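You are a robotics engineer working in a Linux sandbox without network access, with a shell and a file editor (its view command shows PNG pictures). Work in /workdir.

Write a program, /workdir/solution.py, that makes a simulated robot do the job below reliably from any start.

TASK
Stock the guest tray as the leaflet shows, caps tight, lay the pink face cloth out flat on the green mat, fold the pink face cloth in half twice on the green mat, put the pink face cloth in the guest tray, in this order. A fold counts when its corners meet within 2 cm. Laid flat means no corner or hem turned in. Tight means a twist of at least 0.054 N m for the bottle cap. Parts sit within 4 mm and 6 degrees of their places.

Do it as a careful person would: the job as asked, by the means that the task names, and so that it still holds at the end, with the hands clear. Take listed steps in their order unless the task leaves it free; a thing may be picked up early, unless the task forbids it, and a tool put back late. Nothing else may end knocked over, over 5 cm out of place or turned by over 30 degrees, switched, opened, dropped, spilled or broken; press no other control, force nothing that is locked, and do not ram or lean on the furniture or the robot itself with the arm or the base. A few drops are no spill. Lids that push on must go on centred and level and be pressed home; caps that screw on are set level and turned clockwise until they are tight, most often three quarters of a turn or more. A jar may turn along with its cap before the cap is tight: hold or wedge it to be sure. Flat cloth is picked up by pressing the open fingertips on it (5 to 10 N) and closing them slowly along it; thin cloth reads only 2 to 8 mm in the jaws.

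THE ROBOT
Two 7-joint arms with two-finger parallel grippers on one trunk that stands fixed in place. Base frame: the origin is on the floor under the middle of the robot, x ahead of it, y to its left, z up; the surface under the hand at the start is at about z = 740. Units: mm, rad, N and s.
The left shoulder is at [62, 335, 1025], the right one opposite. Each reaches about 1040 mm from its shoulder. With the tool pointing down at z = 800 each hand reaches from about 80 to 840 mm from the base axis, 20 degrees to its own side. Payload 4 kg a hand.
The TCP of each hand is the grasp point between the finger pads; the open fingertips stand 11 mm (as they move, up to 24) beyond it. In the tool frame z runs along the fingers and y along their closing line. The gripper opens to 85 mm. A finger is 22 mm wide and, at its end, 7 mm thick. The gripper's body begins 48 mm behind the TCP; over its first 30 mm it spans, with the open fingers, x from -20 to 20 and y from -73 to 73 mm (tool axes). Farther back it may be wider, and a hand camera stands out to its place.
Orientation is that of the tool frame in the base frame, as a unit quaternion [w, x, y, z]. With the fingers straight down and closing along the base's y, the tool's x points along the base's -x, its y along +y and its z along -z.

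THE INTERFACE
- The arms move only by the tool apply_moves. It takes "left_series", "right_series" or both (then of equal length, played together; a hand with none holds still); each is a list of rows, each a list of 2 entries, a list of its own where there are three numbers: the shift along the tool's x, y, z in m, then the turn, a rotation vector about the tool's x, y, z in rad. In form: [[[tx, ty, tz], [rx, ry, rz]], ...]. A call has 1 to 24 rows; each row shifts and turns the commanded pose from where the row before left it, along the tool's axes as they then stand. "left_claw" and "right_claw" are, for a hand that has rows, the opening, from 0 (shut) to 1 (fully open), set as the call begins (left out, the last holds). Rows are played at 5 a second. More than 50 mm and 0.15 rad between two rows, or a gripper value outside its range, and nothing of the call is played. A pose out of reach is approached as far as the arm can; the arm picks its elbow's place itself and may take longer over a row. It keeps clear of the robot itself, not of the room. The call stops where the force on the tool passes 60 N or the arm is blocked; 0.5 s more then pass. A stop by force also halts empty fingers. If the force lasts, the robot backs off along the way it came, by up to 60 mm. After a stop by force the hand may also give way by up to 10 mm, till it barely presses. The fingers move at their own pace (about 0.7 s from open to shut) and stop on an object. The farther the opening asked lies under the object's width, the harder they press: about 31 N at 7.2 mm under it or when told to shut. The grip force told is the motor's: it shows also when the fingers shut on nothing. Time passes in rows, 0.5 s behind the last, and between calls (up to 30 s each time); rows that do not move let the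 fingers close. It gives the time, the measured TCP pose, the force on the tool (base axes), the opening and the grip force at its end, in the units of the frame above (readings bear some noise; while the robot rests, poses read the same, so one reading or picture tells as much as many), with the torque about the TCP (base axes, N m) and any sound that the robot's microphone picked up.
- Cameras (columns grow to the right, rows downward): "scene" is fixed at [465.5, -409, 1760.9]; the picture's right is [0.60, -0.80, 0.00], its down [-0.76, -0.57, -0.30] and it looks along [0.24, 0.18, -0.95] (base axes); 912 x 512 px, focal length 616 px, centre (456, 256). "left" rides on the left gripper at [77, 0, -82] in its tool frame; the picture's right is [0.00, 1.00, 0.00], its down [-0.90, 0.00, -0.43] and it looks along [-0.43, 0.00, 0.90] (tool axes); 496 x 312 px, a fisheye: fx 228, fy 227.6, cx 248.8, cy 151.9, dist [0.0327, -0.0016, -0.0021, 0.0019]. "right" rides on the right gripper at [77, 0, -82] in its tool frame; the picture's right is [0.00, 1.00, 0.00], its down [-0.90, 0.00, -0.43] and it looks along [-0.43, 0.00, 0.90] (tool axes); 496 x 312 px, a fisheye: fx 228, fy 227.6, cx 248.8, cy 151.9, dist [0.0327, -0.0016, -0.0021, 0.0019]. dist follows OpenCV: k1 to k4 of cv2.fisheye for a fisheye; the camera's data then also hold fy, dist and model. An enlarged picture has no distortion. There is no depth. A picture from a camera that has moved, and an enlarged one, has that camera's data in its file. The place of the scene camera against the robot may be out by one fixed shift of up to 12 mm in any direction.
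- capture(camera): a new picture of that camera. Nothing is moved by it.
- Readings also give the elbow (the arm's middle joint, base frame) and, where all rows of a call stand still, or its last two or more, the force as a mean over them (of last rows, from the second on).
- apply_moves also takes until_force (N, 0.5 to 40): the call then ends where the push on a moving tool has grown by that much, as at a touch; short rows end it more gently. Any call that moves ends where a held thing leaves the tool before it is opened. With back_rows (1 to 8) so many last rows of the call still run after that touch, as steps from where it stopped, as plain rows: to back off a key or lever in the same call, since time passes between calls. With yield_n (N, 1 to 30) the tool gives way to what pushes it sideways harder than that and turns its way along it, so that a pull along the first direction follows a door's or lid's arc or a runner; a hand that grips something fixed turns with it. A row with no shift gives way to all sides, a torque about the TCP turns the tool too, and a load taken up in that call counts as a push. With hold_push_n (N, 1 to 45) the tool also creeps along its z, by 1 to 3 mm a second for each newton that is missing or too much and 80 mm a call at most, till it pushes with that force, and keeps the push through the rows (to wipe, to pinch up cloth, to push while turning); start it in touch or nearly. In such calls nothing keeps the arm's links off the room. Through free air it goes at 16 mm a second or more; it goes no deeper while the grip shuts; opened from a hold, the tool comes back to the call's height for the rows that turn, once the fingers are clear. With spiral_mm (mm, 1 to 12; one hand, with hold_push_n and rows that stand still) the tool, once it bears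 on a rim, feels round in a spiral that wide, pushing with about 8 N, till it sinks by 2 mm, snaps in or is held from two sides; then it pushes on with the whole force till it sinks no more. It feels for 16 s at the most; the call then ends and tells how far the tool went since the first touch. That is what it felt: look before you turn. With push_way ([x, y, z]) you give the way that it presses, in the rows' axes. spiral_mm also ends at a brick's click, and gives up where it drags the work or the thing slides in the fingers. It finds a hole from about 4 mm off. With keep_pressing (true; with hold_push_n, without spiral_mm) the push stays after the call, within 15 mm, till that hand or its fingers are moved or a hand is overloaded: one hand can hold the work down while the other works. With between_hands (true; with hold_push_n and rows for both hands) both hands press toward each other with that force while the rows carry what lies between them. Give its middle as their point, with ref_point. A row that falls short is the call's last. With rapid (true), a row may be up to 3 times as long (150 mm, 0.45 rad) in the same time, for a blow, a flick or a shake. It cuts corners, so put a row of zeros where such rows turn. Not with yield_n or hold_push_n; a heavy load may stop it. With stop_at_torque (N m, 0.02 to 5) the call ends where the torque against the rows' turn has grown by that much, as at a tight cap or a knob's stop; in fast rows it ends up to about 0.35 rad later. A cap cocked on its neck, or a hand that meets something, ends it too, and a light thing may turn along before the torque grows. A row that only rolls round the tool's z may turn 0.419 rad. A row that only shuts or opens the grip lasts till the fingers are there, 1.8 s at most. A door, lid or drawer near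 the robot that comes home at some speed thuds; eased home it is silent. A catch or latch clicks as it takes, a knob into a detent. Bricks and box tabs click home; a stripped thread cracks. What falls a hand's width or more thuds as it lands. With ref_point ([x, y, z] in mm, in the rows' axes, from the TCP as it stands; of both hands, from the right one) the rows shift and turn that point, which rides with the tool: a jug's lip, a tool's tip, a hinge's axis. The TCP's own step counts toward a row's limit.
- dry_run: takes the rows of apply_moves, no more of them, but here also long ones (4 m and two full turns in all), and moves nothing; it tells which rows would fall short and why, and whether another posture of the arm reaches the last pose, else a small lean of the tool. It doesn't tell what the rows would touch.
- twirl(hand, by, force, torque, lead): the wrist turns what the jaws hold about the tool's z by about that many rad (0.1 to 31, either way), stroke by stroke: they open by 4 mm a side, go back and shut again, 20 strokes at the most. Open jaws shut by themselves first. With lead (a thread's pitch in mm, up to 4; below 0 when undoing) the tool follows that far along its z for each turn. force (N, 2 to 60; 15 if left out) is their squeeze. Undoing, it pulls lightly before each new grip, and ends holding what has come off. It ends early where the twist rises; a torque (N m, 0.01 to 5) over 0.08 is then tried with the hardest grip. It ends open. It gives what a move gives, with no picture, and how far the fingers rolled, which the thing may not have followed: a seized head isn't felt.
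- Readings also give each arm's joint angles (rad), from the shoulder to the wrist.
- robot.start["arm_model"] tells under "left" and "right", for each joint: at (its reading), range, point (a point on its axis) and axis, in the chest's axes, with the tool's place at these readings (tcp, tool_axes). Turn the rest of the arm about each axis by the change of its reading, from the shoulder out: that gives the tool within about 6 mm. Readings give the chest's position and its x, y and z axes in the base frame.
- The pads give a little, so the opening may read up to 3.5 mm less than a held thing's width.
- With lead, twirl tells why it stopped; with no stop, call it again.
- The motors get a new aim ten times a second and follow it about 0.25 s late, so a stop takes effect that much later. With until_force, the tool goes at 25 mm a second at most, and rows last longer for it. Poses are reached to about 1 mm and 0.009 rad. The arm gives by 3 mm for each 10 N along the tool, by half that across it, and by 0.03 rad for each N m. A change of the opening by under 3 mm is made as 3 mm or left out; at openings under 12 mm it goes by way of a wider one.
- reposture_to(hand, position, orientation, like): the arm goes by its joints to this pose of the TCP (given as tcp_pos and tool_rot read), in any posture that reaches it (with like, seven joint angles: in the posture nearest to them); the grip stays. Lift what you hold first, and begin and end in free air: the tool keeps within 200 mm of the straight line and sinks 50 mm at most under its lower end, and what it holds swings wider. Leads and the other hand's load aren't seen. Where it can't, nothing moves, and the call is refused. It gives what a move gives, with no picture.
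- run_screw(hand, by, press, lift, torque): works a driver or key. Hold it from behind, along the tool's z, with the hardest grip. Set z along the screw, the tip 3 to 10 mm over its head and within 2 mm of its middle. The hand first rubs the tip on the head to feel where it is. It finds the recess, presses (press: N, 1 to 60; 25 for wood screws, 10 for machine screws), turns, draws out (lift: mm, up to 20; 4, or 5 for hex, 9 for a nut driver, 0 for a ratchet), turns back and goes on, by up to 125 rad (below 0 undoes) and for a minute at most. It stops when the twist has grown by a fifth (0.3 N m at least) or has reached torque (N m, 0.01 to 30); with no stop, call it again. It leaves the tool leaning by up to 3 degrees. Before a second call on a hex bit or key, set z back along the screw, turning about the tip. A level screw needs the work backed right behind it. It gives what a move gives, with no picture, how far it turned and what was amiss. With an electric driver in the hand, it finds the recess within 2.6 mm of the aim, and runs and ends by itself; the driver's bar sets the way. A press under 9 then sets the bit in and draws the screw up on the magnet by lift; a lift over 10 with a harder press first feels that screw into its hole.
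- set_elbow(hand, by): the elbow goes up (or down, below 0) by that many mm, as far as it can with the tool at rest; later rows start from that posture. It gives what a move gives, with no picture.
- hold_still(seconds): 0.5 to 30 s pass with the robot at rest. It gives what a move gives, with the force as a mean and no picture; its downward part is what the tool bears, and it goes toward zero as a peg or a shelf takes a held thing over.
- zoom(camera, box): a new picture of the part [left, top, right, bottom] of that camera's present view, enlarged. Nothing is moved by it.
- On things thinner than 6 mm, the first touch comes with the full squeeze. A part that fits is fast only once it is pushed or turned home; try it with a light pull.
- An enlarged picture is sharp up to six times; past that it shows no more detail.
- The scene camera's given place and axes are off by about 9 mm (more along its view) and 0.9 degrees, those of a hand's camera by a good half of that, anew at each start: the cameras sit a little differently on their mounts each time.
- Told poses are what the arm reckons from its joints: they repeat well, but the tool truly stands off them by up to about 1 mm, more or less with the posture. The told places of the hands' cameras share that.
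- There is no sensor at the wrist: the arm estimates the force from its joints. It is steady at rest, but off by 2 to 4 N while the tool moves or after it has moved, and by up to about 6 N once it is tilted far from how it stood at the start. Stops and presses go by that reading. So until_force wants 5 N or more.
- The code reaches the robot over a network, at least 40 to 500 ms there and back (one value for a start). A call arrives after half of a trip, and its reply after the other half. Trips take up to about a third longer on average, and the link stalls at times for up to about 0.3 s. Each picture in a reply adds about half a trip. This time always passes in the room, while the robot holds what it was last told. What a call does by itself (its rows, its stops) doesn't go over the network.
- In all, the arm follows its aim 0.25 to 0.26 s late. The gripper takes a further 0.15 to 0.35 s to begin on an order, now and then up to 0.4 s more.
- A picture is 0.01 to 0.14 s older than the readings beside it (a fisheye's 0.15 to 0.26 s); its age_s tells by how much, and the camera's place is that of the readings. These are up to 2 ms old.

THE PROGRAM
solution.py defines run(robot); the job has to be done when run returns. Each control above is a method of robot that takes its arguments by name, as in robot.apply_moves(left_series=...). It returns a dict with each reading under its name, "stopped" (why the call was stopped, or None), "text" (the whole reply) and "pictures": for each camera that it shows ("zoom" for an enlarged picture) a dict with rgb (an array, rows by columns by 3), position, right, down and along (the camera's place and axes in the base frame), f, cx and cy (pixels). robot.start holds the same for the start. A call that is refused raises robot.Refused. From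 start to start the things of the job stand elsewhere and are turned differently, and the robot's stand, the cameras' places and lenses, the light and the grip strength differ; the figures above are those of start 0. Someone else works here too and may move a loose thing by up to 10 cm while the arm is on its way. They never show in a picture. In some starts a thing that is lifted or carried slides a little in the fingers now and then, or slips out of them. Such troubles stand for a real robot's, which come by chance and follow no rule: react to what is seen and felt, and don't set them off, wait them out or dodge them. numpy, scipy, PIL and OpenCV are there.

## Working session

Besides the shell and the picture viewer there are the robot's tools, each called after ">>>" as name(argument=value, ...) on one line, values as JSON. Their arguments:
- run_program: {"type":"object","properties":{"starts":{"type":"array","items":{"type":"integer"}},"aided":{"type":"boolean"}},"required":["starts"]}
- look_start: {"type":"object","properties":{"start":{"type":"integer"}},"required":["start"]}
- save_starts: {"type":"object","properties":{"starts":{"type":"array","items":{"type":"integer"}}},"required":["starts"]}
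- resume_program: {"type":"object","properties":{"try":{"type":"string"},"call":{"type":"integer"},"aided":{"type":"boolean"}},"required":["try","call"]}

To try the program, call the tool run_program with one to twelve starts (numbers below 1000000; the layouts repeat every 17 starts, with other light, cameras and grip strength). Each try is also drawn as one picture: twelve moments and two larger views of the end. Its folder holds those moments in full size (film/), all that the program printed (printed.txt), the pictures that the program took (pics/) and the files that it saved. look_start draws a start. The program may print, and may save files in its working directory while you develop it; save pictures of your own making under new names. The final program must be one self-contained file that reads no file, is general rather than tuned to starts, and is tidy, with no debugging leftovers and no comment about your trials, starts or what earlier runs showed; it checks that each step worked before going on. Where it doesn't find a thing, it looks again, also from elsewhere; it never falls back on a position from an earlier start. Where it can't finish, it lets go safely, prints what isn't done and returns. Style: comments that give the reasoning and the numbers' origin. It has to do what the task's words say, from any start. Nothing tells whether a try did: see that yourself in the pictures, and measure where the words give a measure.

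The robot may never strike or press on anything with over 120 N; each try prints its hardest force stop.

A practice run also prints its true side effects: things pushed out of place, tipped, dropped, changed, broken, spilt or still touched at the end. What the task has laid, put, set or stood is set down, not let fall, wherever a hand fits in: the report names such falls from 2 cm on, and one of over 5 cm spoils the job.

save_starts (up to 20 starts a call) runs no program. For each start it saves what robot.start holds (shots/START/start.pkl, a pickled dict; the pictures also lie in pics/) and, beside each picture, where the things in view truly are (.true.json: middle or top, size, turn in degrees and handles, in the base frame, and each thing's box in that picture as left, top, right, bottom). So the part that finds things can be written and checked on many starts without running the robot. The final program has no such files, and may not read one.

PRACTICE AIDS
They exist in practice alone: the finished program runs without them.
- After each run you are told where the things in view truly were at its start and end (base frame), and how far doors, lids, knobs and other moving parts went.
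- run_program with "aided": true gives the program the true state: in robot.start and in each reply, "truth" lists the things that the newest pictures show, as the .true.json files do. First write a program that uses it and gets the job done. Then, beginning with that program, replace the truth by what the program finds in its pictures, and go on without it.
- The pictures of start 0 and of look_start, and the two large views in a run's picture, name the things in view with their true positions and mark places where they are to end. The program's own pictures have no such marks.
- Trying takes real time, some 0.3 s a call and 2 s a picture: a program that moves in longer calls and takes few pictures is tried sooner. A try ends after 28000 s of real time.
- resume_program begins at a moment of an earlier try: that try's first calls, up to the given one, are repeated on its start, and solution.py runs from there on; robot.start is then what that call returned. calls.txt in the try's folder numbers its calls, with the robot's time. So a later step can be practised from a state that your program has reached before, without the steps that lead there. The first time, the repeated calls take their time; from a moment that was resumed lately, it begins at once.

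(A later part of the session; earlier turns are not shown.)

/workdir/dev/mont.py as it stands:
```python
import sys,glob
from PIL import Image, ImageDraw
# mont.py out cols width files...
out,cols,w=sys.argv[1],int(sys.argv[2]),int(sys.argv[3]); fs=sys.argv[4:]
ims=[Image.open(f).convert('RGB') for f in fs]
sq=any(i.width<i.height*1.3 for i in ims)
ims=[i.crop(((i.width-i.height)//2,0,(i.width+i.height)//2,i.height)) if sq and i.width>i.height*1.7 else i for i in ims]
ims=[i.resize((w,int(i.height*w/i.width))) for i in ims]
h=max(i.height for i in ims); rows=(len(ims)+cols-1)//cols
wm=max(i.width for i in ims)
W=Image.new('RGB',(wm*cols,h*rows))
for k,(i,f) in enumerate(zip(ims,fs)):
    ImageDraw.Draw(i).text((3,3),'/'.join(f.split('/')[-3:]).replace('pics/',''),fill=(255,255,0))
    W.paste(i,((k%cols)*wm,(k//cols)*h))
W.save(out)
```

```bash
cd /workdir && cat dev/m3_room.py dev/m9_dev.py dev/e1.py dev/lib.py
```

```text
# ---------------------------------------------------------------- the room

class Room:
    """What stands round the work, and how far a hand keeps from it."""

    def __init__(self):
        self.wall = None        # (normal into the side wall, offset)
        self.brink = None       # the same for the counter's near edge
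        self.leaflet = None     # (normal into it, offset, how far its foot reaches to the right)
        self.mat = None         # four (normal, offset): far, left, near and right side
        self.tray = None
        self.standing = {}      # name: (xy, radius, top)

    def read_counter(self, view):
        """Finds the side wall and the near edge as the borders of the counter's wood."""
        plan = Plan(view, self.tray.middle, 420.0, TABLE, 3.0)
        beyond = self.tray.outside(plan.grid)
        plain = plan.lit & (np.abs(plan.rosy) < 0.13)
        wood = np.percentile(plan.warm[plain & (beyond > 15) & (beyond < 80)], 65)
        # Walls and floor are some 0.3 less warm than the wood.
        counter = plan.tidy(plain & (cv2.blur(plan.warm, (3, 3)) > wood - 0.13), 15)
        labels = ndimage.label(counter)[0]
        points = plan.grid[labels == np.bincount(labels[counter]).argmax()]
        self.wall, self.brink = border(points, -90, 15), border(points, 180, 15)
        draw(plan, 'counter', [[n * o + perp(n) * k for k in (-1500, 1500)] for n, o in (self.wall, self.brink)] + [self.tray.corners()])  #DEV

    def read_mat(self, view, around):
        """Finds the mat's sides and the leaflet's foot. Tells whether a mat was there."""
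        plan = Plan(view, around, 380.0, TABLE, 2.0)
        patches = plan.outlines(plan.tidy(plan.green(), 9), 30000)
        if not patches:
            return False
        # The left side is the one that nothing covers; the others are square to it.
        rim = patches[0]
        turn = heading(border(rim, 90, 30)[0])
        self.mat = [border(rim, turn + quarter, 0) for quarter in (-90, 0, 90, 180)]
        middle = self.mat_middle()
        ahead, aside = np.moveaxis((plan.grid - middle) @ spin(turn - 90), -1, 0)
        green = plan.green()
        # Paper is 0.3 less warm than wood and 0.1 warmer than the mat, without its green.
        white = plan.tidy(plan.lit & ~green & (plan.rosy > -0.13) & (plan.rosy < 0.13)
                          & (plan.warm < np.median(plan.warm[green]) + 0.26)
                          & (plan.grey > 1.2 * np.median(plan.grey[green])) & (ahead > 60), 7)
        labels = ndimage.label(white)[0]
        before = white & (np.abs(aside) < 200) & (ahead < 330)
        self.leaflet = None
        if before.sum() > 500:
            sheet = labels == np.bincount(labels[before]).argmax()
            normal, offset = border(plan.grid[sheet & before], turn + 90, 30)
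            foot = plan.grid[sheet & (plan.grid @ normal > offset - 10)]
            self.leaflet = (-normal, -offset, np.max(foot @ perp(normal)))
        draw(plan, 'mat', [[n * o + perp(n) * k for k in (-1500, 1500)] for n, o in self.mat] + ([[self.leaflet[0] * self.leaflet[1] - perp(self.leaflet[0]) * (self.leaflet[2] - k) for k in (0, 400)]] if self.leaflet else []))  #DEV
        return True

    def mat_middle(self):
        return sum(normal * offset for normal, offset in self.mat) / 2

    def gaps(self, centres, radii, but=()):
        """The free room round each ball."""
        free = np.full(len(radii), 500.0)
        xy, z = centres[:, :2], centres[:, 2]
        if self.wall:
            free = np.minimum(free, self.wall[1] - xy @ self.wall[0])
        if self.leaflet:
            # A panel 300 long that leans back by 28 degrees; 24 is on the safe side.
            normal, offset, end = self.leaflet
            side = np.column_stack([xy @ normal - offset, z - TABLE])
            up = np.clip(side @ way(66), 0, 300)
            over = np.maximum(-xy @ perp(normal) - end, 0)
            behind = (side @ way(-24) > 0) & (over == 0) & (z < TABLE + 280)
            away = np.hypot(np.linalg.norm(side - up[:, None] * way(66), axis=1), over)
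            free = np.minimum(free, np.where(behind, -away, away))
        for name, (place, radius, top) in self.standing.items():
            if name not in but:
                beside = np.linalg.norm(xy - place, axis=1) - radius
                free = np.minimum(free, np.hypot(np.maximum(beside, 0), np.maximum(z - top, 0)))
        return free - radii

    def hand_gaps(self, p, opening, but=()):
        centres, radii = hand_balls(p, opening)
        free = self.gaps(centres, radii, but)
        # The fingers may go down to the counter; the rest of the hand stays over the tray's rim.
        return np.where(radii > 20, np.minimum(free, centres[:, 2] - radii - RIM), free)

    def clearance(self, p, opening=40.0, but=()):
        return float(self.hand_gaps(p, opening, but).min())


class Worker:
    """The robot at the counter: looks about and moves its hands clear of the room."""

    OVER = TABLE + 125      # fingertips travel above the capped bottles, which end near 83

    def __init__(self, robot):
        self.arms = Arms(robot)
        self.eyes = Eyes(self.arms)
        self.room = Room()

    def mind_elbow(self):
        """The arm lets its elbow drift, by up to 120 mm in one move, and does not know the wall."""
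        if self.room.wall:
            normal, offset = self.room.wall
            if offset - normal @ self.arms.now['right_elbow'][:2] < 200:
                self.arms.call('set_elbow', hand='right', by=100)

    def route(self, hand, goal, opening, but=()):
        """Waypoints to the goal: up, across and down, by way of the open middle if need be."""
        here = self.arms.aim[hand]
        if dist(here[:2], goal[:2]) < 15 and abs(here[3] - goal[3]) < 10:
            return [goal]
        first, last = (leaned(hand, shifted(p, z=max(0.0, self.OVER - p[2]))) for p in (here, goal))
        side = SHOULDER[hand][1] * 0.8 + (self.room.tray.middle[1] + 400 if hand == 'right' else 0) / 2
        hub = [pose((470.0, side), self.OVER + 60, p[3]) for p in (here, goal)]
        other = self.arms.aim['left' if hand == 'right' else 'right']
        choices = []
        for way_round in ([], [(hub[0] + hub[1]) / 2], hub):
            knots = [first, *way_round, last]
            least = min(min(self.room.clearance(p, opening, but), hand_gap(p, other, opening) - 10)
                        for a, b in zip(knots[:-1], knots[1:]) for p in np.linspace(a, b, 12)[1:-1])
            choices.append((min(least, 15.0), -len(way_round), knots + [goal]))
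            if least >= 15:
                break
        return max(choices, key=lambda c: c[:2])[2]

    def travel(self, hand, goal, opening=None, speed=260.0, but=()):
        wide = max(self.arms.width(hand), opening or 0.0)
        for _ in range(2):
            self.mind_elbow()
            cut = self.arms.go(hand, self.route(hand, goal, wide, but), speed, opening)
            if not cut or dist(self.arms.measured(hand)[:3], goal[:3]) < 8:
                return self.mind_elbow()
            self.arms.call('set_elbow', hand=hand, by=150)
        raise Trouble(f'the {hand} hand did not get through ({cut})')

    def settle(self, hand, goal):
        """Takes out the last millimetre by which a move misses its aim."""
        for _ in range(3):
            self.arms.resync(hand)
            if dist(self.arms.aim[hand][:3], goal[:3]) < 0.35:
                break
            self.arms.play({hand: [goal, goal]})

    def park(self, hand):
        """Takes a hand to its own side, out of the other's way and out of its pictures."""
        xy = (330.0, 290.0) if hand == 'left' else (330.0, self.room.mat_middle()[1] - 270)
        self.travel(hand, pose(xy, TABLE + 230, arm_heading(hand, xy)))

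    def stance(self, wishes, opening, level=False):
        """Leans the hands from the wished poses as far as reach and room ask. None if in vain.

        With level, the line between each hand's fingertips has to keep its slope.
        """
        hands = list(wishes)

        def leaning(x):
            return {h: wishes[h] + np.append(np.zeros(4), spin(wishes[h][3]) @ x[2 * i:2 * i + 2])
                    for i, h in enumerate(hands)}

        def lacks(poses):
            parts = [np.array([stretch(h, p) - REACH[1], REACH[0] - stretch(h, p)]) for h, p in poses.items()]
            parts += [14 - self.room.hand_gaps(p, opening) for p in poses.values()]
            if len(hands) == 2:
                parts.append([32 - hand_gap(*poses.values(), opening)])
            return np.maximum(np.concatenate(parts), 0)

        weights = np.tile([0.1, 1.2 if level else 0.1], len(hands))
        x = least_squares(lambda x: np.append(lacks(leaning(x)), weights * x), np.zeros(len(weights)),
                          diff_step=None, x_scale=10.0, ftol=1e-2, max_nfev=25).x
        poses = leaning(x)
        if lacks(poses).max() > 6 or np.abs(x).max() > 42 or (level and np.abs(x[1::2]).max() > 4):
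            return None
        return poses

    def yaws(self, hand, xy, line, period=180.0):
        """The yaws along this line that the wrist can take here, the easiest first."""
        ahead = arm_heading(hand, xy)
        options = [ahead + wrap(line - ahead, period) + k * period for k in range(-12, 13)]
        return sorted((y for y in options if abs(y - ahead) <= 150), key=lambda y: abs(y - ahead))

    def look_down(self, xy, half, z=TABLE, height=450.0, turn=0.0):
        """An enlarged picture from straight above, by the right hand, with the fingers shut."""
        for extra in (0, 20, -20, 40, -40, 60, -60):
            p = vantage('right', xy, height, arm_heading('right', xy) + turn + extra)
            if reachable('right', p) and self.room.clearance(p, 0.0) > 20:
                break
        else:
            p = leaned('right', pose(xy - 150 * way(arm_heading('right', xy)), TABLE + height - 100,
                                     arm_heading('right', xy)))
        self.travel('right', p, opening=0)
        self.arms.stay(['right'])       # pictures are a quarter second older than the readings
        return self.eyes.close_up('right', xy, half, z) if half else self.eyes.capture('right')

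    def over_tray(self, yaw, height, half=170.0, aside=(0.0, 0.0)):
        """An enlarged picture of the tray; with the hand upright the camera sees below its tips."""
        xy = self.room.tray.middle + aside
        p = pose(xy, TABLE + height, yaw)
        p[:2] -= self.room.wall[0] * max(0.0, 25 - self.room.clearance(p, 85.0))
        self.travel('right', p, opening=85)
        self.arms.stay(['right'])
        return self.eyes.close_up('right', xy, half, RIM)

    def survey(self):
        """Finds the tray, the wall, the mat and the leaflet, and calibrates the right camera."""
        work = np.array([520.0, -300.0])    # the middle of what the right hand reaches
        self.arms.stay(HANDS, opening=85)
        views = [self.eyes.capture('right')]
        for spot in (None, (450.0, -300.0), (450.0, -100.0), (600.0, -250.0)):
            if spot:
                self.arms.go('right', leaned('right', pose(spot, TABLE + 330, self.arms.aim['right'][3])))
                views.append(self.eyes.capture('right'))
            self.room.tray, score = find_tray(views[-1], work)
            if score > 0.5:
                self.room.read_counter(views[-1])
                self.park('left')
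                if self.calibrate():
                    break
        else:
            raise Trouble('the tray is not to be seen')
        self.over_tray(arm_heading('right', self.room.tray.middle), 300)
        self.room.read_counter(self.eyes.capture('right'))
        for spot in ((620.0, -140.0), (620.0, 0.0), (620.0, -280.0)):
            view = self.look_down(np.array(spot), None, height=470.0)
            if self.room.read_mat(view, np.array(spot)):
                return
        raise Trouble('the green mat is not to be seen')

    def calibrate(self):
        """Fixes the camera's mount from the parts' top discs and the wells, seen from four sides.

        An error of the mount turns with the hand and the things do not, which tells them apart.
        """
        room, ahead = self.room, arm_heading('right', self.room.tray.middle)
        views = [self.over_tray(ahead + turn, height)
                 for turn, height in ((-150, 220), (-75, 160), (15, 220), (105, 160))]
        sightings, marks = [], []       # (view, mark, pixel) and each mark's (x, y, level)
        for i, view in enumerate(views):
            for kind in PARTS:
                level = FLOOR + PARTS[kind][1]
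                for xy in find_parts(view, kind, room.tray.middle, 170.0):
                    known = [k for k, m in enumerate(marks) if m[2] == level and dist(m[:2], xy) < 30]
                    if not known:
                        marks.append([*xy, level])
                    sightings.append((i, known[0] if known else len(marks) - 1, view.pixel([*xy, level])))
        levels = np.array(marks)[:, 2] if marks else []

        def misses(x):
            cameras = [View(view.picture, x[:6]) for view in views]
            spots = x[6:].reshape(-1, 2)
            # The mount is within about 6 mm and half a degree; sightings are good to 0.25 mm.
            return np.concatenate([cameras[i].ground(pixel, levels[k]) - spots[k] for i, k, pixel in sightings]
                                  + [x[:3] / 24, x[3:6] / 2])

        if len(sightings) < 9:
            return False
        fit = least_squares(misses, np.append(np.zeros(6), np.array(marks)[:, :2]), loss='soft_l1', f_scale=0.3)
        fit = least_squares(misses, fit.x, loss='cauchy', f_scale=0.3)
        self.eyes.fix['right'] = fit.x[:6]
        log('fix', np.round(fit.x[:6] * 10), len(sightings), float(np.median(np.abs(fit.fun))))  #DEV
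        return any(self.place_tray(View(view.picture, fit.x[:6]), True) for view in views[::-1])

    def place_tray(self, view, by_wells=False):
        """Brings the tray's pose up to date from a close picture. Tells whether that worked."""
        old = self.room.tray
        tray, agree = fit_rim(view, old)
        if agree < 0.6:
            tray, score = find_tray(view, old.middle, 260.0)
            if score < 0.45:
                return False
            tray, agree = fit_rim(view, Tray(tray.middle, old.yaw + wrap(tray.yaw - old.yaw, 180)))
            if agree < 0.5:
                return False
        if by_wells:
            # The wells tell which end is which.
            ends = [Tray(tray.middle, tray.yaw + turn) for turn in (0, 180)]
            counts = [sum(find_circle(view, end.well(kind), BLOCK, WELLS[kind][1], 4.0) is not None
                          for kind in WELLS) for end in ends]
            if max(counts) < 2 or counts[0] == counts[1]:
                return False
            tray = ends[int(np.argmax(counts))]
        self.room.tray = tray
        log('tray', tray.middle, tray.yaw, agree, [(t['centre'], t['yaw']) for t in TRUTH.get('guest tray', [])])  #DEV
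        return True

# ---------------------------------------------------------------- development only
import time
T0 = time.time()
def log(*a):
    def f(x):
        if isinstance(x, np.ndarray): return str(np.round(x, 1).tolist())
        if isinstance(x, float): return f'{x:.2f}'
        return str(x)
    open('log.txt', 'a').write(' '.join(f(x) for x in a) + '\n')
def trace(s, name, args):
    r = s.now
    extra = [l[:170] for l in r['text'].split('\n') if not l.startswith(('left_', 'right_', 'chest', 'clock', 'left joints', 'right joints', 'stops so far', 'hardest press'))]
    hs = [h for h in HANDS if h + '_series' in args or args.get('hand') == h] or ['right']
    opt = {k: v for k, v in args.items() if 'series' not in k and 'claw' not in k and k != 'hand'}
    for h in hs:
        open('trace.txt', 'a').write(f"[{time.time()-T0:.0f}/{r['clock']}] {name[:5]} {h[0]} {np.round(s.measured(h),1).tolist()} F {r[h+'_force']} Tz {r[h+'_torque'][2]} w {r[h+'_gripper_width']} {r[h+'_grip_force']} E {np.round(r[h+'_elbow']).astype(int).tolist()} {opt or ''} {extra if extra and h==hs[0] else ''}\n")
    if extra: log('  !', r['clock'], extra)
def truth(r, name):
    return [t for t in r.get('truth', []) if t['name'] == name]
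_sc = []
def peek(robot, p=(630, -115, 760), half=220, tag=''):
    if not _sc: _sc.append(robot.start.get('pictures', {}).get('scene') or robot.capture(camera='scene')['pictures']['scene'])
    c = _sc[0]
    d = np.array(p, float) - c['position']; z = d @ c['along']
    u = c['cx'] + c['f'] * (d @ c['right']) / z; v = c['cy'] + c['f'] * (d @ c['down']) / z; k = c['f'] * half / z
    r = robot.zoom(camera='scene', box=[int(max(0, u - k)), int(max(0, v - k * .8)), int(min(912, u + k)), int(min(512, v + k * .8))])
    for t in truth(r, 'pink face cloth'):
        log('cloth', tag, t['own_corners'], t['top_z'], t['lies_open'])
        return np.array(t['own_corners'])
TRUTH = {}
CLOTH = []
def note_truth(r):
    TRUTH.clear()
    for t in r.get('truth', []): TRUTH.setdefault(t['name'], []).append(t)
    for t in truth(r, 'pink face cloth') if CLOTH else []: log('  true', t['own_corners'], t['top_z'], t['lies_open'])
_n = [0]
def draw(plan, tag, lines=(), dots=(), text=''):
    k = max(1, int(round(480 / plan.rgb.shape[0])))
    im = np.clip(plan.rgb * (130 / max(30, plan.grey[plan.seen].mean() if plan.seen.any() else 30)), 0, 255).astype(np.uint8)
    im = cv2.resize(im, None, fx=k, fy=k)
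    px = lambda p: np.round((plan.index(p) + .5) * k - .5).astype(np.int32)
    cols = [(0, 255, 255), (255, 255, 0), (255, 0, 0), (0, 0, 255)]
    for i, l in enumerate(lines): cv2.polylines(im, [px(np.array(l))], True, cols[i % 4], 1)
    for i, ds in enumerate(dots):
        for d in ds: cv2.circle(im, tuple(px(d[:2]).tolist()), 4 + 2 * i, cols[(i + 1) % 4], 1)
    im = np.ascontiguousarray(im.transpose(1, 0, 2)[::-1, ::-1])
    _n[0] += 1
    cv2.putText(im, f'{_n[0]} {tag} {text}', (3, 26), 0, .45, (255, 255, 255), 1)
    cv2.imwrite(f'v{_n[0]:03d}_{tag}.png', im[..., ::-1])
def run(robot):
    w=Worker(robot); a=w.arms; e=w.eyes; room=w.room; h='right'
    w.survey()
    log('room',room.wall,room.brink,room.leaflet,[o for n,o in room.mat])
    def overview():
        v=w.over_tray(arm_heading(h,room.tray.middle),180); w.place_tray(v)
        P={k:find_parts(v,k,room.tray.middle,170) for k in PARTS}
        log({k:[room.tray.local(p).round(1).tolist() for p in P[k]] for k in P})
        return P
    def hover(xy,top,yaw,radius,opening,level=None):
        w.travel(h,pose(xy-25*way(yaw),max(top+30,825),yaw),opening=opening); a.stay([h])
        v=e.close_up(h,xy,radius+16,top)
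        m=find_circle(v,xy,top,radius,6); log(' hover',None if m is None else m-xy)
        return m
    yaw=w.yaws(h,room.tray.middle,room.tray.yaw+90)[0]
    P=overview()
    for kind,off in (('lotion',0),('shampoo',2.0)):
        D,H,r=PARTS[kind]
        well=hover(room.tray.well(kind),BLOCK,yaw,WELLS[kind][1],D+16)
        xy=hover(P[kind][0],FLOOR+H,yaw,r,D+16)
        g=pose(xy,FLOOR+27,yaw)
        a.go(h,shifted(g,z=50)); a.go(h,g,100); w.settle(h,g)
        a.stay([h],1,opening=0); log('grip',a.width(h),a.force(h))
        e.close_up(h,xy,50,790)
        t=pose(well+off*way(yaw),g[2]+14,yaw)
        a.go(h,[shifted(g,z=25),shifted(t,z=11),t],120); w.settle(h,t)
        e.close_up(h,well,50,760)
        cut=a.go(h,shifted(t,z=-16),10,until_force=5); log('down',cut,a.measured(h)-shifted(t,z=-14),a.force(h))
        if a.measured(h)[2]>g[2]+4:
            a.stay([h],3,hold_push_n=8,spiral_mm=4); log('spiral',a.measured(h)-shifted(t,z=-14),a.force(h))
        a.stay([h],1,opening=D+10); a.go(h,shifted(a.aim[h],z=60),120)
    P=overview()
    for i,kind in enumerate(('lotion','shampoo')):
        neck=hover(P[kind][0],FLOOR+70,yaw,6.7,38)
        xy=hover(P['cap'][i],FLOOR+17,yaw,10.9,38)
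        g=pose(xy,FLOOR+4,yaw)
        a.go(h,shifted(g,z=50)); a.go(h,g,100); w.settle(h,g)
        a.stay([h],1,opening=0); log('grip',a.width(h),a.force(h))
        t=pose(neck,g[2]+74,yaw if i==0 else yaw+100)
        a.go(h,[shifted(g,z=85),shifted(t,z=11),t],150); w.settle(h,t)
        e.close_up(h,neck,40,815)
        cut=a.go(h,shifted(t,z=-18),10,until_force=5); log('down',cut,a.measured(h)-t,a.force(h))
        if i==0:
            r=a.call('twirl',hand=h,by=9.0,force=15,torque=0.075,lead=2.5); a.resync(h); log('twirl',a.measured(h)-t,a.width(h))
            open('text.txt','a').write(r['text'])
        else:
            for k in range(6):
                r=a.call('apply_moves',right_series=[[[0,0,0],[0,0,.175]]]*4,hold_push_n=15,stop_at_torque=0.09); a.aim[h][3]-=40; a.resync(h)
                log('turn',a.measured(h)-t,a.force(h),r[h+'_torque'])
                e.close_up(h,neck,40,800)
                if r['stopped']: break
            a.stay([h],1,opening=34)
        a.go(h,shifted(a.aim[h],z=50),120)
        e.close_up(h,neck,50,800)
    kind='soap'; D,H,r=PARTS[kind]
    well=hover(room.tray.well(kind),BLOCK,yaw,WELLS[kind][1],D+14)
    xy=hover(P[kind][0],FLOOR+H,yaw,r,D+14)
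    g=pose(xy,FLOOR+10,yaw)
    a.go(h,shifted(g,z=50)); a.go(h,g,100); w.settle(h,g)
    a.stay([h],1,opening=0); log('grip',a.width(h),a.force(h))
    t=pose(well,g[2]+14,yaw)
    a.go(h,[shifted(g,z=25),shifted(t,z=11),t],120); w.settle(h,t)
    cut=a.go(h,shifted(t,z=-16),10,until_force=5); log('down',cut,a.measured(h)-shifted(t,z=-14),a.force(h))
    a.stay([h],1,opening=D+10); a.go(h,shifted(a.aim[h],z=60),120)
    overview()
    log(json.dumps({k:[{q:t[q] for q in t if q not in('box','size','name')} for t in v] for k,v in TRUTH.items() if 'bottle' in k or 'soap' in k or k=='guest tray'}))
import json
import sys, json, glob, pickle, os
import numpy as np, cv2
def src(*names):
    return '\n'.join(open('/workdir/dev/'+n).read() for n in names)
def load(f):
    c=json.load(open(f.replace('.png','.json'))); c['rgb']=cv2.imread(f)[...,::-1].copy()
    for k in ('position','right','down','along'): c[k]=np.array(c[k])
    return c
def start_truth(s):
    return json.load(open(f'/workdir/shots/{s%17}/pics/000_scene.true.json'))['things']
def tile(ims,cols,path='/tmp/a.png',size=None):
    ims=[np.clip(i,0,255).astype(np.uint8) for i in ims]
    ims=[np.dstack([i]*3) if i.ndim==2 else i for i in ims]
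    if size: ims=[cv2.resize(i,size,interpolation=cv2.INTER_AREA) for i in ims]
    ims+= [ims[0]*0]*(-len(ims)%cols)
    cv2.imwrite(path,np.vstack([np.hstack(ims[k:k+cols]) for k in range(0,len(ims),cols)])[...,::-1])
```

>>> run_program(starts=[0,11,22], aided=true)

```text
start 0: the program crashed; ended at 145 s after 87 calls; force stops 0; side effects: none; picture: runs/021_start0/film.png
truly, at the start (base frame, mm): guest tray middle [530.0, -300.0, 750.0], turned 70.0 degrees; little shampoo bottle middle [514.0, -206.0, 780.0], turned 70.0 degrees; little lotion bottle middle [481.0, -299.0, 780.0], turned 70.0 degrees; round soap middle [595.0, -240.0, 757.0], turned 70.0 degrees; bottle cap middle [539.0, -273.0, 753.0], turned 70.0 degrees; bottle cap middle [570.0, -335.0, 753.0], turned 70.0 degrees; pink face cloth middle [792.0, -425.0, 761.0], its own corners [[814.0, -353.0, 744.0], [739.0, -418.0, 743.0], [773.0, -565.0, 743.0], [892.0, -370.0, 744.0]], 33% lying open; green mat top [640.0, -115.0, 740.0], turned -90.0 degrees; guest tray inside top [541.0, -268.0, 745.0], turned 70.0 degrees; yellow t-shirt middle [624.0, 154.0, 763.0], its own corners (two of the hem, then the upper outer ends) [[535.0, 135.0, 742.0], [605.0, 76.0, 755.0], [679.0, 67.0, 751.0], [589.0, 256.0, 741.0]], the middle of its top edge [731.0, 122.0, 754.0], 24% lying open
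truly, at the end (base frame, mm): guest tray middle [530.0, -300.0, 750.0], turned 70.0 degrees; little shampoo bottle middle [443.0, -367.0, 780.0], turned 70.0 degrees; little lotion bottle middle [492.0, -384.0, 780.0], turned 52.0 degrees; round soap middle [595.0, -240.0, 757.0], turned 70.0 degrees; bottle cap middle [539.0, -273.0, 753.0], turned 70.0 degrees; bottle cap middle [492.0, -384.0, 817.0], turned -85.0 degrees; pink face cloth middle [792.0, -425.0, 761.0], its own corners [[814.0, -353.0, 744.0], [739.0, -418.0, 743.0], [773.0, -565.0, 743.0], [892.0, -370.0, 744.0]], 33% lying open; green mat top [640.0, -115.0, 740.0], turned -90.0 degrees; guest tray inside top [541.0, -268.0, 745.0], turned 70.0 degrees; folded blue t-shirt middle [611.0, 394.0, 770.0], turned -89.0 degrees; folded blue t-shirt middle [607.0, 387.0, 750.0], turned -91.0 degrees; yellow t-shirt middle [624.0, 154.0, 763.0], its own corners (two of the hem, then the upper outer ends) [[535.0, 135.0, 742.0], [605.0, 76.0, 755.0], [679.0, 67.0, 751.0], [589.0, 256.0, 741.0]], the middle of its top edge [731.0, 122.0, 754.0], 24% lying open
Traceback (most recent call last):
  File "solution.py", line 967, in run
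    neck=hover(P[kind][0],FLOOR+70,yaw,6.7,38)
               ~~~~~~~^^^
IndexError: list index out of range

start 11: the program ran to its end; ended at 226 s after 145 calls; force stops 0; side effects: none; picture: runs/021_start11/film.png
truly, at the start (base frame, mm): guest tray middle [555.0, -536.0, 750.0], turned 124.0 degrees; little shampoo bottle middle [470.0, -494.0, 780.0], turned 124.0 degrees; little lotion bottle middle [526.0, -575.0, 780.0], turned 124.0 degrees; round soap middle [545.0, -449.0, 757.0], turned 124.0 degrees; bottle cap middle [539.0, -513.0, 753.0], turned 124.0 degrees; bottle cap middle [607.0, -524.0, 753.0], turned 124.0 degrees; pink face cloth middle [838.0, -513.0, 762.0], its own corners [[884.0, -456.0, 745.0], [790.0, -488.0, 743.0], [785.0, -643.0, 743.0], [941.0, -484.0, 744.0]], 33% lying open; green mat top [690.0, -215.0, 740.0], turned -90.0 degrees; guest tray inside top [536.0, -509.0, 745.0], turned 124.0 degrees; yellow t-shirt middle [674.0, 54.0, 763.0], its own corners (two of the hem, then the upper outer ends) [[585.0, 35.0, 742.0], [655.0, -24.0, 755.0], [729.0, -33.0, 751.0], [639.0, 156.0, 741.0]], the middle of its top edge [781.0, 22.0, 754.0], 24% lying open
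truly, at the end (base frame, mm): guest tray middle [555.0, -536.0, 750.0], turned 124.0 degrees; little shampoo bottle middle [544.0, -661.0, 773.0], turned 124.0 degrees; little lotion bottle middle [601.0, -617.0, 780.0], turned 75.0 degrees; round soap middle [650.0, -583.0, 757.0], turned 124.0 degrees; bottle cap middle [275.0, -496.0, 751.0], turned -82.0 degrees; bottle cap middle [601.0, -617.0, 818.0], turned 35.0 degrees; pink face cloth middle [838.0, -513.0, 762.0], its own corners [[884.0, -456.0, 745.0], [790.0, -488.0, 743.0], [785.0, -643.0, 743.0], [941.0, -484.0, 744.0]], 33% lying open; green mat top [690.0, -215.0, 740.0], turned -90.0 degrees; guest tray inside top [536.0, -508.0, 745.0], turned 124.0 degrees; folded blue t-shirt middle [661.0, 294.0, 770.0], turned -89.0 degrees; folded blue t-shirt middle [657.0, 287.0, 750.0], turned -91.0 degrees

start 22: the program ran to its end; ended at 290 s after 135 calls; force stops 0; side effects: none; picture: runs/021_start22/film.png
truly, at the start (base frame, mm): guest tray middle [552.0, -374.0, 750.0], turned -89.0 degrees; little shampoo bottle middle [600.0, -455.0, 780.0], turned -89.0 degrees; little lotion bottle middle [597.0, -356.0, 780.0], turned -89.0 degrees; round soap middle [512.0, -452.0, 757.0], turned -89.0 degrees; bottle cap middle [552.0, -402.0, 753.0], turned -89.0 degrees; bottle cap middle [501.0, -355.0, 753.0], turned -89.0 degrees; pink face cloth middle [756.0, -453.0, 760.0], its own corners [[775.0, -377.0, 747.0], [700.0, -442.0, 743.0], [732.0, -596.0, 743.0], [850.0, -390.0, 744.0]], 35% lying open; green mat top [640.0, -165.0, 740.0], turned -90.0 degrees; guest tray inside top [552.0, -407.0, 745.0], turned -89.0 degrees; yellow t-shirt middle [624.0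, 104.0, 763.0], its own corners (two of the hem, then the upper outer ends) [[535.0, 85.0, 742.0], [605.0, 26.0, 755.0], [679.0, 17.0, 751.0], [589.0, 206.0, 741.0]], the middle of its top edge [731.0, 72.0, 754.0], 24% lying open
truly, at the end (base frame, mm): guest tray middle [551.0, -371.0, 750.0], turned -88.0 degrees; little shampoo bottle middle [607.0, -277.0, 780.0], turned -76.0 degrees; little lotion bottle middle [556.0, -280.0, 780.0], turned 28.0 degrees; round soap middle [496.0, -281.0, 757.0], turned -88.0 degrees; bottle cap middle [556.0, -280.0, 816.0], turned 128.0 degrees; bottle cap middle [607.0, -277.0, 818.0], turned 7.0 degrees; pink face cloth middle [756.0, -453.0, 760.0], its own corners [[775.0, -377.0, 747.0], [700.0, -442.0, 743.0], [732.0, -596.0, 743.0], [850.0, -390.0, 744.0]], 35% lying open; green mat top [640.0, -165.0, 740.0], turned -90.0 degrees; guest tray inside top [552.0, -405.0, 745.0], turned -88.0 degrees; folded blue t-shirt middle [611.0, 344.0, 770.0], turned -89.0 degrees; folded blue t-shirt middle [607.0, 337.0, 750.0], turned -91.0 degrees; yellow t-shirt middle [624.0, 104.0, 763.0], its own corners (two of the hem, then the upper outer ends) [[535.0, 85.0, 742.0], [605.0, 26.0, 755.0], [679.0, 17.0, 751.0], [589.0, 206.0, 741.0]], the middle of its top edge [731.0, 72.0, 754.0], 24% lying open
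```

```bash
cd /workdir && for s in 0 11 22; do echo == $s; cat runs/021_start$s/log.txt | cut -c1-330 | sed -e 's/\.0\+\b//g' -e 's/, /,/g'; done; cat runs/021_start22/text.txt
```

```text
== 0
fix [11,-4,-1,-2,3,1] 19 0.08
tray [529.2,-299] 70.61 0.99 [([530,-300,750],70)]
room (array([-0.00872654,-0.99996192]),np.float64(591.5364326952856)) (array([-1.0000000e+00, 1.2246468e-16]),np.float64(-205.19506172819717)) (array([0.98901586,0.14780941]),np.float64(831.486703501301),np.float64(384.4428181037449)) [np.float64(818.2422728767272),np.float64(43.908324368128284),np.float64(-460.18029771
tray [530.1,-299.4] 70.36 0.80 [([530,-300,750],70)]
{'shampoo': [[82.2,46.5]],'lotion': [[-17.1,47.2]],'soap': [[77.8,-40.3]],'cap': [[-20.4,-49.6],[27.4,0.5]]}
 hover [-1.4,0]
 hover [0.9,0.3]
grip 30 [1,1.7,3.1]
  ! 58.70 ["stopped in row 10 (right hand): the force on the tool changed by as much as was asked; the commanded pose now lies on the row's line,as far along as the tool got"]
down stopped in row 10 (right hand): the force on the tool changed by as much as was asked; the commanded pose now lies on the row's line,as far along as the tool got [0.4,-0.2,0.2,-0.1,0,0.1] [0.8,-0.3,2.8]
 hover [-1.3,0.1]
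 hover [-0.1,0.2]
grip 30 [0,0.2,1.9]
  ! 82.20 ["stopped in row 9 (right hand): the force on the tool changed by as much as was asked; the commanded pose now lies on the row's line,as far along as the tool got"]
down stopped in row 9 (right hand): the force on the tool changed by as much as was asked; the commanded pose now lies on the row's line,as far along as the tool got [-0.4,0.9,0.9,-0.1,-0.1,-0.6] [0.7,0.6,3.3]
tray [530.1,-298.9] 70.34 0.68 [([530,-300,750],70)]
{'shampoo': [],'lotion': [[-94.1,7.9]],'soap': [[77.4,-40.1]],'cap': [[-20.8,-49.3],[27,0.7],[-91.1,53.6]]}
 hover [0.4,0.7]
 hover [0.5,-0.2]
grip 22.80 [0.7,1.5,2.7]
  ! 107.50 ["stopped in row 8 (right hand): the force on the tool changed by as much as was asked; the commanded pose now lies on the row's line,as far along as the tool got"]
down stopped in row 8 (right hand): the force on the tool changed by as much as was asked; the commanded pose now lies on the row's line,as far along as the tool got [0.7,-0.2,-10.2,-0.1,0.5,-0.1] [0.5,0.7,2.1]
  ! 142.90 ['fingers rolled: 9.006','strokes: 4']
twirl [0.4,1.2,-11.8,-155.3,0.5,-0.4] 34.80
== 11
fix [21,83,-39,1,3,1] 20 0.13
tray [554.4,-536.6] 124.74 0.96 [([555,-536,750],124)]
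room (array([ 6.123234e-17,-1.000000e+00]),np.float64(692.6060308118572)) (array([-0.99965732,-0.02617695]),np.float64(-251.3928522721462)) (array([0.9981348 ,0.06104854]),np.float64(835.5967092920552),np.float64(458.4770546336732)) [np.float64(853.0294957959061),np.float64(-58.79746855728696),np.float64(-541.4790176614
tray [554.5,-536.6] 124.74 0.81 [([555,-536,750],124)]
{'shampoo': [[81.9,45.8]],'lotion': [[-15.3,46.6]],'soap': [[78.3,-41]],'cap': [[28.2,-0.1],[-19.9,-49.9]]}
  ! 48.20 ['right hand out of reach,approached as far as the arm can: row 1']
 hover [-1.6,-0.5]
  ! 50 ['right hand out of reach,approached as far as the arm can: row 1']
 hover [0.1,-0]
grip 29.90 [0.1,-1.3,1.6]
down None [0.3,0.3,0.4,0.2,-0.1,0.1] [-1.4,-1.8,6.2]
  ! 70.70 ['right hand out of reach,approached as far as the arm can: row 1']
  ! 75.80 ['right hand out of reach,approached as far as the arm can: row 1']
 hover [-1.6,-0.1]
  ! 77.70 ['right hand out of reach,approached as far as the arm can: row 1']
 hover [-0.9,1.3]
grip 29.90 [-1.6,-0.9,1.3]
  ! 97 ["stopped in row 4 (right hand): the force on the tool changed by as much as was asked; the commanded pose now lies on the row's line,as far along as the tool got"]
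down stopped in row 4 (right hand): the force on the tool changed by as much as was asked; the commanded pose now lies on the row's line,as far along as the tool got [2.7,3.4,13.3,0.1,0.9,-1.3] [-2.1,1.4,0.2]
  ! 107.40 ['the right tool went since the first touch: [-2.8,8.9,-0.1]']
spiral [0.4,12,12.3,4.3,0.6,-1.4] [0.4,1.1,8.3]
  ! 111.70 ['right hand out of reach,approached as far as the arm can: row 1']
tray [554.5,-536.4] 124.79 0.77 [([555,-536,750],124)]
{'shampoo': [[-83.7,54.8]],'lotion': [[-91.3,7.6]],'soap': [[78.4,-41]],'cap': [[-20,-49.8],[28.3,0.1]]}
  ! 122.80 ['right hand out of reach,approached as far as the arm can: row 1']
 hover [-0.5,-0.4]
  ! 124.70 ['right hand out of reach,approached as far as the arm can: row 1']
 hover [-0.1,0.3]
grip 23.20 [-0.5,-1.2,1.6]
  ! 144.40 ["stopped in row 10 (right hand): the force on the tool changed by as much as was asked; the commanded pose now lies on the row's line,as far along as the tool got"]
down stopped in row 10 (right hand): the force on the tool changed by as much as was asked; the commanded pose now lies on the row's line,as far along as the tool got [0.3,0.2,-9.8,-0,0,0] [0.1,-1.3,1.9]
  ! 158.40 ['fingers rolled: 1.239','strokes: 3','stopped: the twist at the wrist rose to the torque asked for']
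twirl [1.3,0.8,-8.8,-88.3,-0.1,-0.1] 35.10
 hover [-1.1,-0]
 hover [0.4,0.2]
grip 22.90 [-0.9,-1.4,1.4]
  ! 185.10 ["stopped in row 4 (right hand): the force on the tool changed by as much as was asked; the commanded pose now lies on the row's line,as far along as the tool got"]
down stopped in row 4 (right hand): the force on the tool changed by as much as was asked; the commanded pose now lies on the row's line,as far along as the tool got [1.5,-1.4,1.2,0.2,0.2,-0.4] [-1,0.1,4.7]
turn [3.3,-1.5,0.8,-40.3,0.7,-0.6] [-1.3,1.1,14.4] [0.23,0.08,0.08]
turn [3.2,-2.9,0.7,-80.2,0.6,-0.9] [-1.2,0,11.9] [0,-0.24,0.01]
  ! 190.40 ['stopped in row 3 (right hand): the torque grew by the amount asked; the commanded pose is now the measured one']
turn [3,-5.7,-0.9,-91.7,0.5,-1] [-1.3,-0.8,1.4] [0.12,-0.17,0.07]
  ! 194.40 ['right hand out of reach,approached as far as the arm can: row 1']
 hover [-1.3,-0.9]
 hover [0,-0.2]
grip 44.10 [-1.8,-0.6,1.6]
down None [0.6,-0.2,0.5,-0.2,-0.1,-0] [-1.7,-1.3,4.8]
tray [554.9,-536.7] 124.81 0.72 [([555,-536,750],124)]
{'shampoo': [],'lotion': [],'soap': [[-91.7,-52.2]],'cap': []}
{"guest tray": [{"centre": [555,-536,750],"yaw": 124,"tilt": 0,"foot_top_z": [740,760]}],"little shampoo bottle": [{"centre": [544,-661,773],"yaw": 124,"tilt": 73,"foot_top_z": [743,803]}],"little lotion bottle": [{"centre": [601,-617,780],"yaw": 75,"tilt": 0,"foot_top_z": [745.
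== 22
fix [0,22,-54,2,2,1] 19 0.08
tray [548.8,-376.3] 271.32 0.62 [([552,-374,750],-89)]
room (array([ 6.123234e-17,-1.000000e+00]),np.float64(640.2617296600546)) (array([-0.9998477 ,-0.01745241]),np.float64(-204.62372479676537)) (array([ 0.98480775,-0.17364818]),np.float64(831.3963172020987),np.float64(103.92459519214792)) [np.float64(819.1433862790423),np.float64(-6.664990098991108),np.float64(-513.915712
tray [549.3,-375.1] 271.30 0.73 [([552,-374,750],-89)]
{'shampoo': [[79.4,46.7]],'lotion': [[-16.7,46]],'soap': [[75.9,-39.2]],'cap': [[26.5,0.9],[-20.4,-48.2]]}
 hover [2.2,1.3]
 hover [0,0.1]
grip 30 [0.3,1,-1.8]
  ! 83.30 ["stopped in row 6 (right hand): the force on the tool changed by as much as was asked; the commanded pose now lies on the row's line,as far along as the tool got"]
down stopped in row 6 (right hand): the force on the tool changed by as much as was asked; the commanded pose now lies on the row's line,as far along as the tool got [-0.4,-0.7,10.2,-0.1,0,0] [-3.4,0,0.3]
  ! 86.80 ['the right tool went since the first touch: [-1.3,-0.2,-9.6]','stopped in row 3 (right hand): it sank and bears again,or is held from two sides; the commanded pose is now the measured one']
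spiral [-0.9,-0.8,0.7,-0.1,0.9,0] [-3,0.1,4.7]
 hover [2,1.5]
 hover [0.8,-2.2]
grip 30 [0.9,-0.8,-1.4]
  ! 117.20 ["stopped in row 6 (right hand): the force on the tool changed by as much as was asked; the commanded pose now lies on the row's line,as far along as the tool got"]
down stopped in row 6 (right hand): the force on the tool changed by as much as was asked; the commanded pose now lies on the row's line,as far along as the tool got [-0.1,-0.2,7.4,0.3,-0.1,-0.1] [0,0.4,-0.3]
  ! 134.80 ['the right tool went since the first touch: [-2.8,3.5,-1.8]']
spiral [-2.6,3.3,5.5,-0.2,0.6,-0.2] [-0.6,-1.4,6.8]
tray [548.6,-373.1] 271.93 0.77 [([551,-371,750],-88)]
{'shampoo': [[-90.9,59.3]],'lotion': [[-90.7,9]],'soap': [[75.9,-39.2]],'cap': [[26.5,1.1],[-20.6,-48.1]]}
 hover [-0.4,2.1]
 hover [0.1,-0.2]
grip 22.80 [0.9,-0.3,-0.9]
  ! 173.40 ["stopped in row 9 (right hand): the force on the tool changed by as much as was asked; the commanded pose now lies on the row's line,as far along as the tool got"]
down stopped in row 9 (right hand): the force on the tool changed by as much as was asked; the commanded pose now lies on the row's line,as far along as the tool got [-0.3,0.3,-10.6,-0.3,-0.2,-0.1] [-0.4,-0.2,0.2]
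  ! 208.40 ['fingers rolled: 9.006','strokes: 4']
twirl [0.3,0.5,-11.9,-156.4,0,-0.1] 34.80
 hover [1.5,2.9]
 hover [-0.3,0.9]
grip 22.80 [0.2,-0.6,-1.5]
  ! 243.70 ["stopped in row 9 (right hand): the force on the tool changed by as much as was asked; the commanded pose now lies on the row's line,as far along as the tool got"]
down stopped in row 9 (right hand): the force on the tool changed by as much as was asked; the commanded pose now lies on the row's line,as far along as the tool got [0.2,0.2,-10.2,-0.2,-0.3,0.2] [0.1,-0.9,-0.1]
  ! 245.20 ['stopped in row 2 (right hand): the torque grew by the amount asked; the commanded pose is now the measured one']
turn [1.1,-0.3,-10.6,-6.4,-0.1,0.4] [0.8,-1.6,-2.3] [0.25,0.16,0.14]
 hover [1.5,1.3]
 hover [-0.9,-1]
grip 44 [-0.2,-0.1,-1.2]
down None [0.6,-0.5,-0.3,-0.1,0.2,0.2] [-0.3,0,2.8]
tray [549.9,-370.6] 272.76 0.72 [([551,-371,750],-88)]
{'shampoo': [],'lotion': [[-77.8,11.4]],'soap': [[-89.3,-50.2]],'cap': []}
{"guest tray": [{"centre": [551,-371,750],"yaw": -88,"tilt": 0,"foot_top_z": [740,760]}],"little shampoo bottle": [{"centre": [607,-277,780],"yaw": -76,"tilt": 0,"foot_top_z": [745,815]}],"little lotion bottle": [{"centre": [556,-280,780],"yaw": 28,"tilt": 0,"foot_top_z": [745
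clock: 208.4
left_tcp_pos: [330.5, 289.9, 995.2]
left_tool_rot: [-0.001, 0.997, -0.072, 0.0]
left_force: [-0.1, 1.1, 1.1]
left_mean force: [-0.12, 1.09, 1.1]
left_torque: [-0.13, -0.11, 0.01]
left_gripper_width: 85.2
left_grip_force: 0.0
left_joint angles: [0.862, -0.047, 0.698, 2.072, 0.035, 1.107, -0.035]
left_elbow: [55.0, 346.1, 1445.2]
right_tcp_pos: [554.4, -279.5, 835.1]
right_tool_rot: [0.0, -0.216, 0.976, -0.001]
right_force: [-0.2, 0.0, -0.7]
right_mean force: [-0.19, 0.21, -0.66]
right_torque: [-0.17, 0.04, -0.08]
right_gripper_width: 34.8
right_grip_force: 0.0
right_joint angles: [0.508, 0.745, 0.667, 1.644, -0.541, 0.944, -2.353]
right_elbow: [315.0, -195.9, 1330.9]
chest position: [-0.0, -0.0, 1024.7]
chest axes: [[1.0, 0.0, 0.0], [0.0, 1.0, 0.0], [0.0, 0.0, 1.0]]
fingers rolled: 9.006
strokes: 4
```

```bash
cd /workdir && tail -1 runs/021_start22/log.txt; ls runs/021_start22 runs/021_start22/pics | head -80; grep -n "out of reach" -B1 runs/021_start11/trace.txt | cut -c1-220 | head -12; python3 dev/mont.py /tmp/a.png 3 480 runs/021_start{0,11,22}/v*.png
```

```text
{"guest tray": [{"centre": [551.0, -371.0, 750.0], "yaw": -88.0, "tilt": 0, "foot_top_z": [740.0, 760.0]}], "little shampoo bottle": [{"centre": [607.0, -277.0, 780.0], "yaw": -76.0, "tilt": 0, "foot_top_z": [745.0, 815.0]}], "little lotion bottle": [{"centre": [556.0, -280.0, 780.0], "yaw": 28.0, "tilt": 0, "foot_top_z": [745.0, 815.0]}], "round soap": [{"centre": [496.0, -281.0, 757.0], "yaw": -88.0, "tilt": 0, "foot_top_z": [745.0, 769.0]}], "bottle cap": [{"centre": [556.0, -280.0, 816.0], "yaw": 128.0, "tilt": 0, "foot_top_z": [807.0, 824.0]}, {"centre": [607.0, -277.0, 818.0], "yaw": 7.0, "tilt": 0, "foot_top_z": [809.0, 826.0]}]}
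runs/021_start22:
calls.txt
film
film.png
log.txt
pics
printed.txt
solution.py
text.txt
trace.txt
v001_counter.png
v002_counter.png
v003_mat.png

runs/021_start22/pics:
000_left.json
000_left.png
000_right.json
000_right.png
000_scene.json
000_scene.png
002_right.json
002_right.png
007_zoom.json
007_zoom.png
011_zoom.json
011_zoom.png
015_zoom.json
015_zoom.png
020_zoom.json
020_zoom.png
024_zoom.json
024_zoom.png
025_right.json
025_right.png
029_right.json
029_right.png
033_zoom.json
033_zoom.png
037_zoom.json
037_zoom.png
041_zoom.json
041_zoom.png
049_zoom.json
049_zoom.png
056_zoom.json
056_zoom.png
065_zoom.json
065_zoom.png
069_zoom.json
069_zoom.png
075_zoom.json
075_zoom.png
081_zoom.json
081_zoom.png
091_zoom.json
091_zoom.png
094_zoom.json
094_zoom.png
098_zoom.json
098_zoom.png
111_zoom.json
111_zoom.png
116_zoom.json
116_zoom.png
119_zoom.json
119_zoom.png
123_zoom.json
123_zoom.png
134_zoom.json
134_zoom.png
137_zoom.json
137_zoom.png
141_zoom.json
141_zoom.png
144_zoom.json
144_zoom.png
147_zoom.json
147_zoom.png
165_zoom.json
18-[77/47.3] apply r [581.1, -630.6, 824.4, 34.6, -0.1, -0.0] F [-0.9, -2.0, 3.1] Tz -0.03 w 46.1 0.1 E [326, -509, 1297]  
19:[78/48.2] set_e r [580.9, -630.0, 824.6, 34.6, -0.1, -0.1] F [-1.1, -1.8, 3.2] Tz -0.02 w 46.1 0.0 E [326, -509, 1297] {'by': 100} ['right hand out of reach, approached as far as the arm can: row 1']
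20-[79/49.0] apply r [581.0, -630.0, 824.5, 34.6, -0.1, -0.1] F [-1.0, -1.8, 3.1] Tz -0.03 w 46.1 0.0 E [326, -509, 1297]  
21:[81/50.0] set_e r [580.9, -630.0, 824.5, 34.6, -0.1, -0.1] F [-1.0, -1.9, 3.2] Tz -0.03 w 46.1 0.1 E [326, -509, 1297] {'by': 100} ['right hand out of reach, approached as far as the arm can: row 1']
--
33-[109/69.8] apply r [599.3, -616.5, 829.7, 34.9, 0.1, -0.3] F [-1.2, -0.8, 1.1] Tz 0.02 w 39.7 0.1 E [337, -499, 1293]  
34:[110/70.7] set_e r [599.3, -616.5, 829.8, 34.9, 0.1, -0.3] F [-1.1, -0.8, 1.1] Tz 0.01 w 39.7 0.1 E [337, -499, 1293] {'by': 100} ['right hand out of reach, approached as far as the arm can: row 1']
35-[115/74.9] apply r [547.0, -646.2, 834.6, 37.0, 1.6, -3.9] F [-1.7, 25.1, 15.1] Tz 0.65 w 47.3 3.7 E [299, -498, 1328]  
36:[116/75.8] set_e r [546.8, -646.7, 834.3, 37.1, 1.6, -4.2] F [-2.4, 24.7, 15.1] Tz 0.57 w 47.3 3.4 E [299, -497, 1328] {'by': 100} ['right hand out of reach, approached as far as the arm can: row 1']
37-[117/76.6] apply r [546.8, -646.7, 834.3, 37.1, 1.6, -4.2] F [-2.5, 24.7, 15.1] Tz 0.59 w 47.3 3.8 E [299, -497, 1328]  
38:[119/77.7] set_e r [546.8, -646.7, 834.3, 37.1, 1.6, -4.2] F [-2.5, 24.7, 15.1] Tz 0.58 w 47.3 2.6 E [299, -497, 1328] {'by': 100} ['right hand out of reach, approached as far as the arm can: row 1']
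--
```

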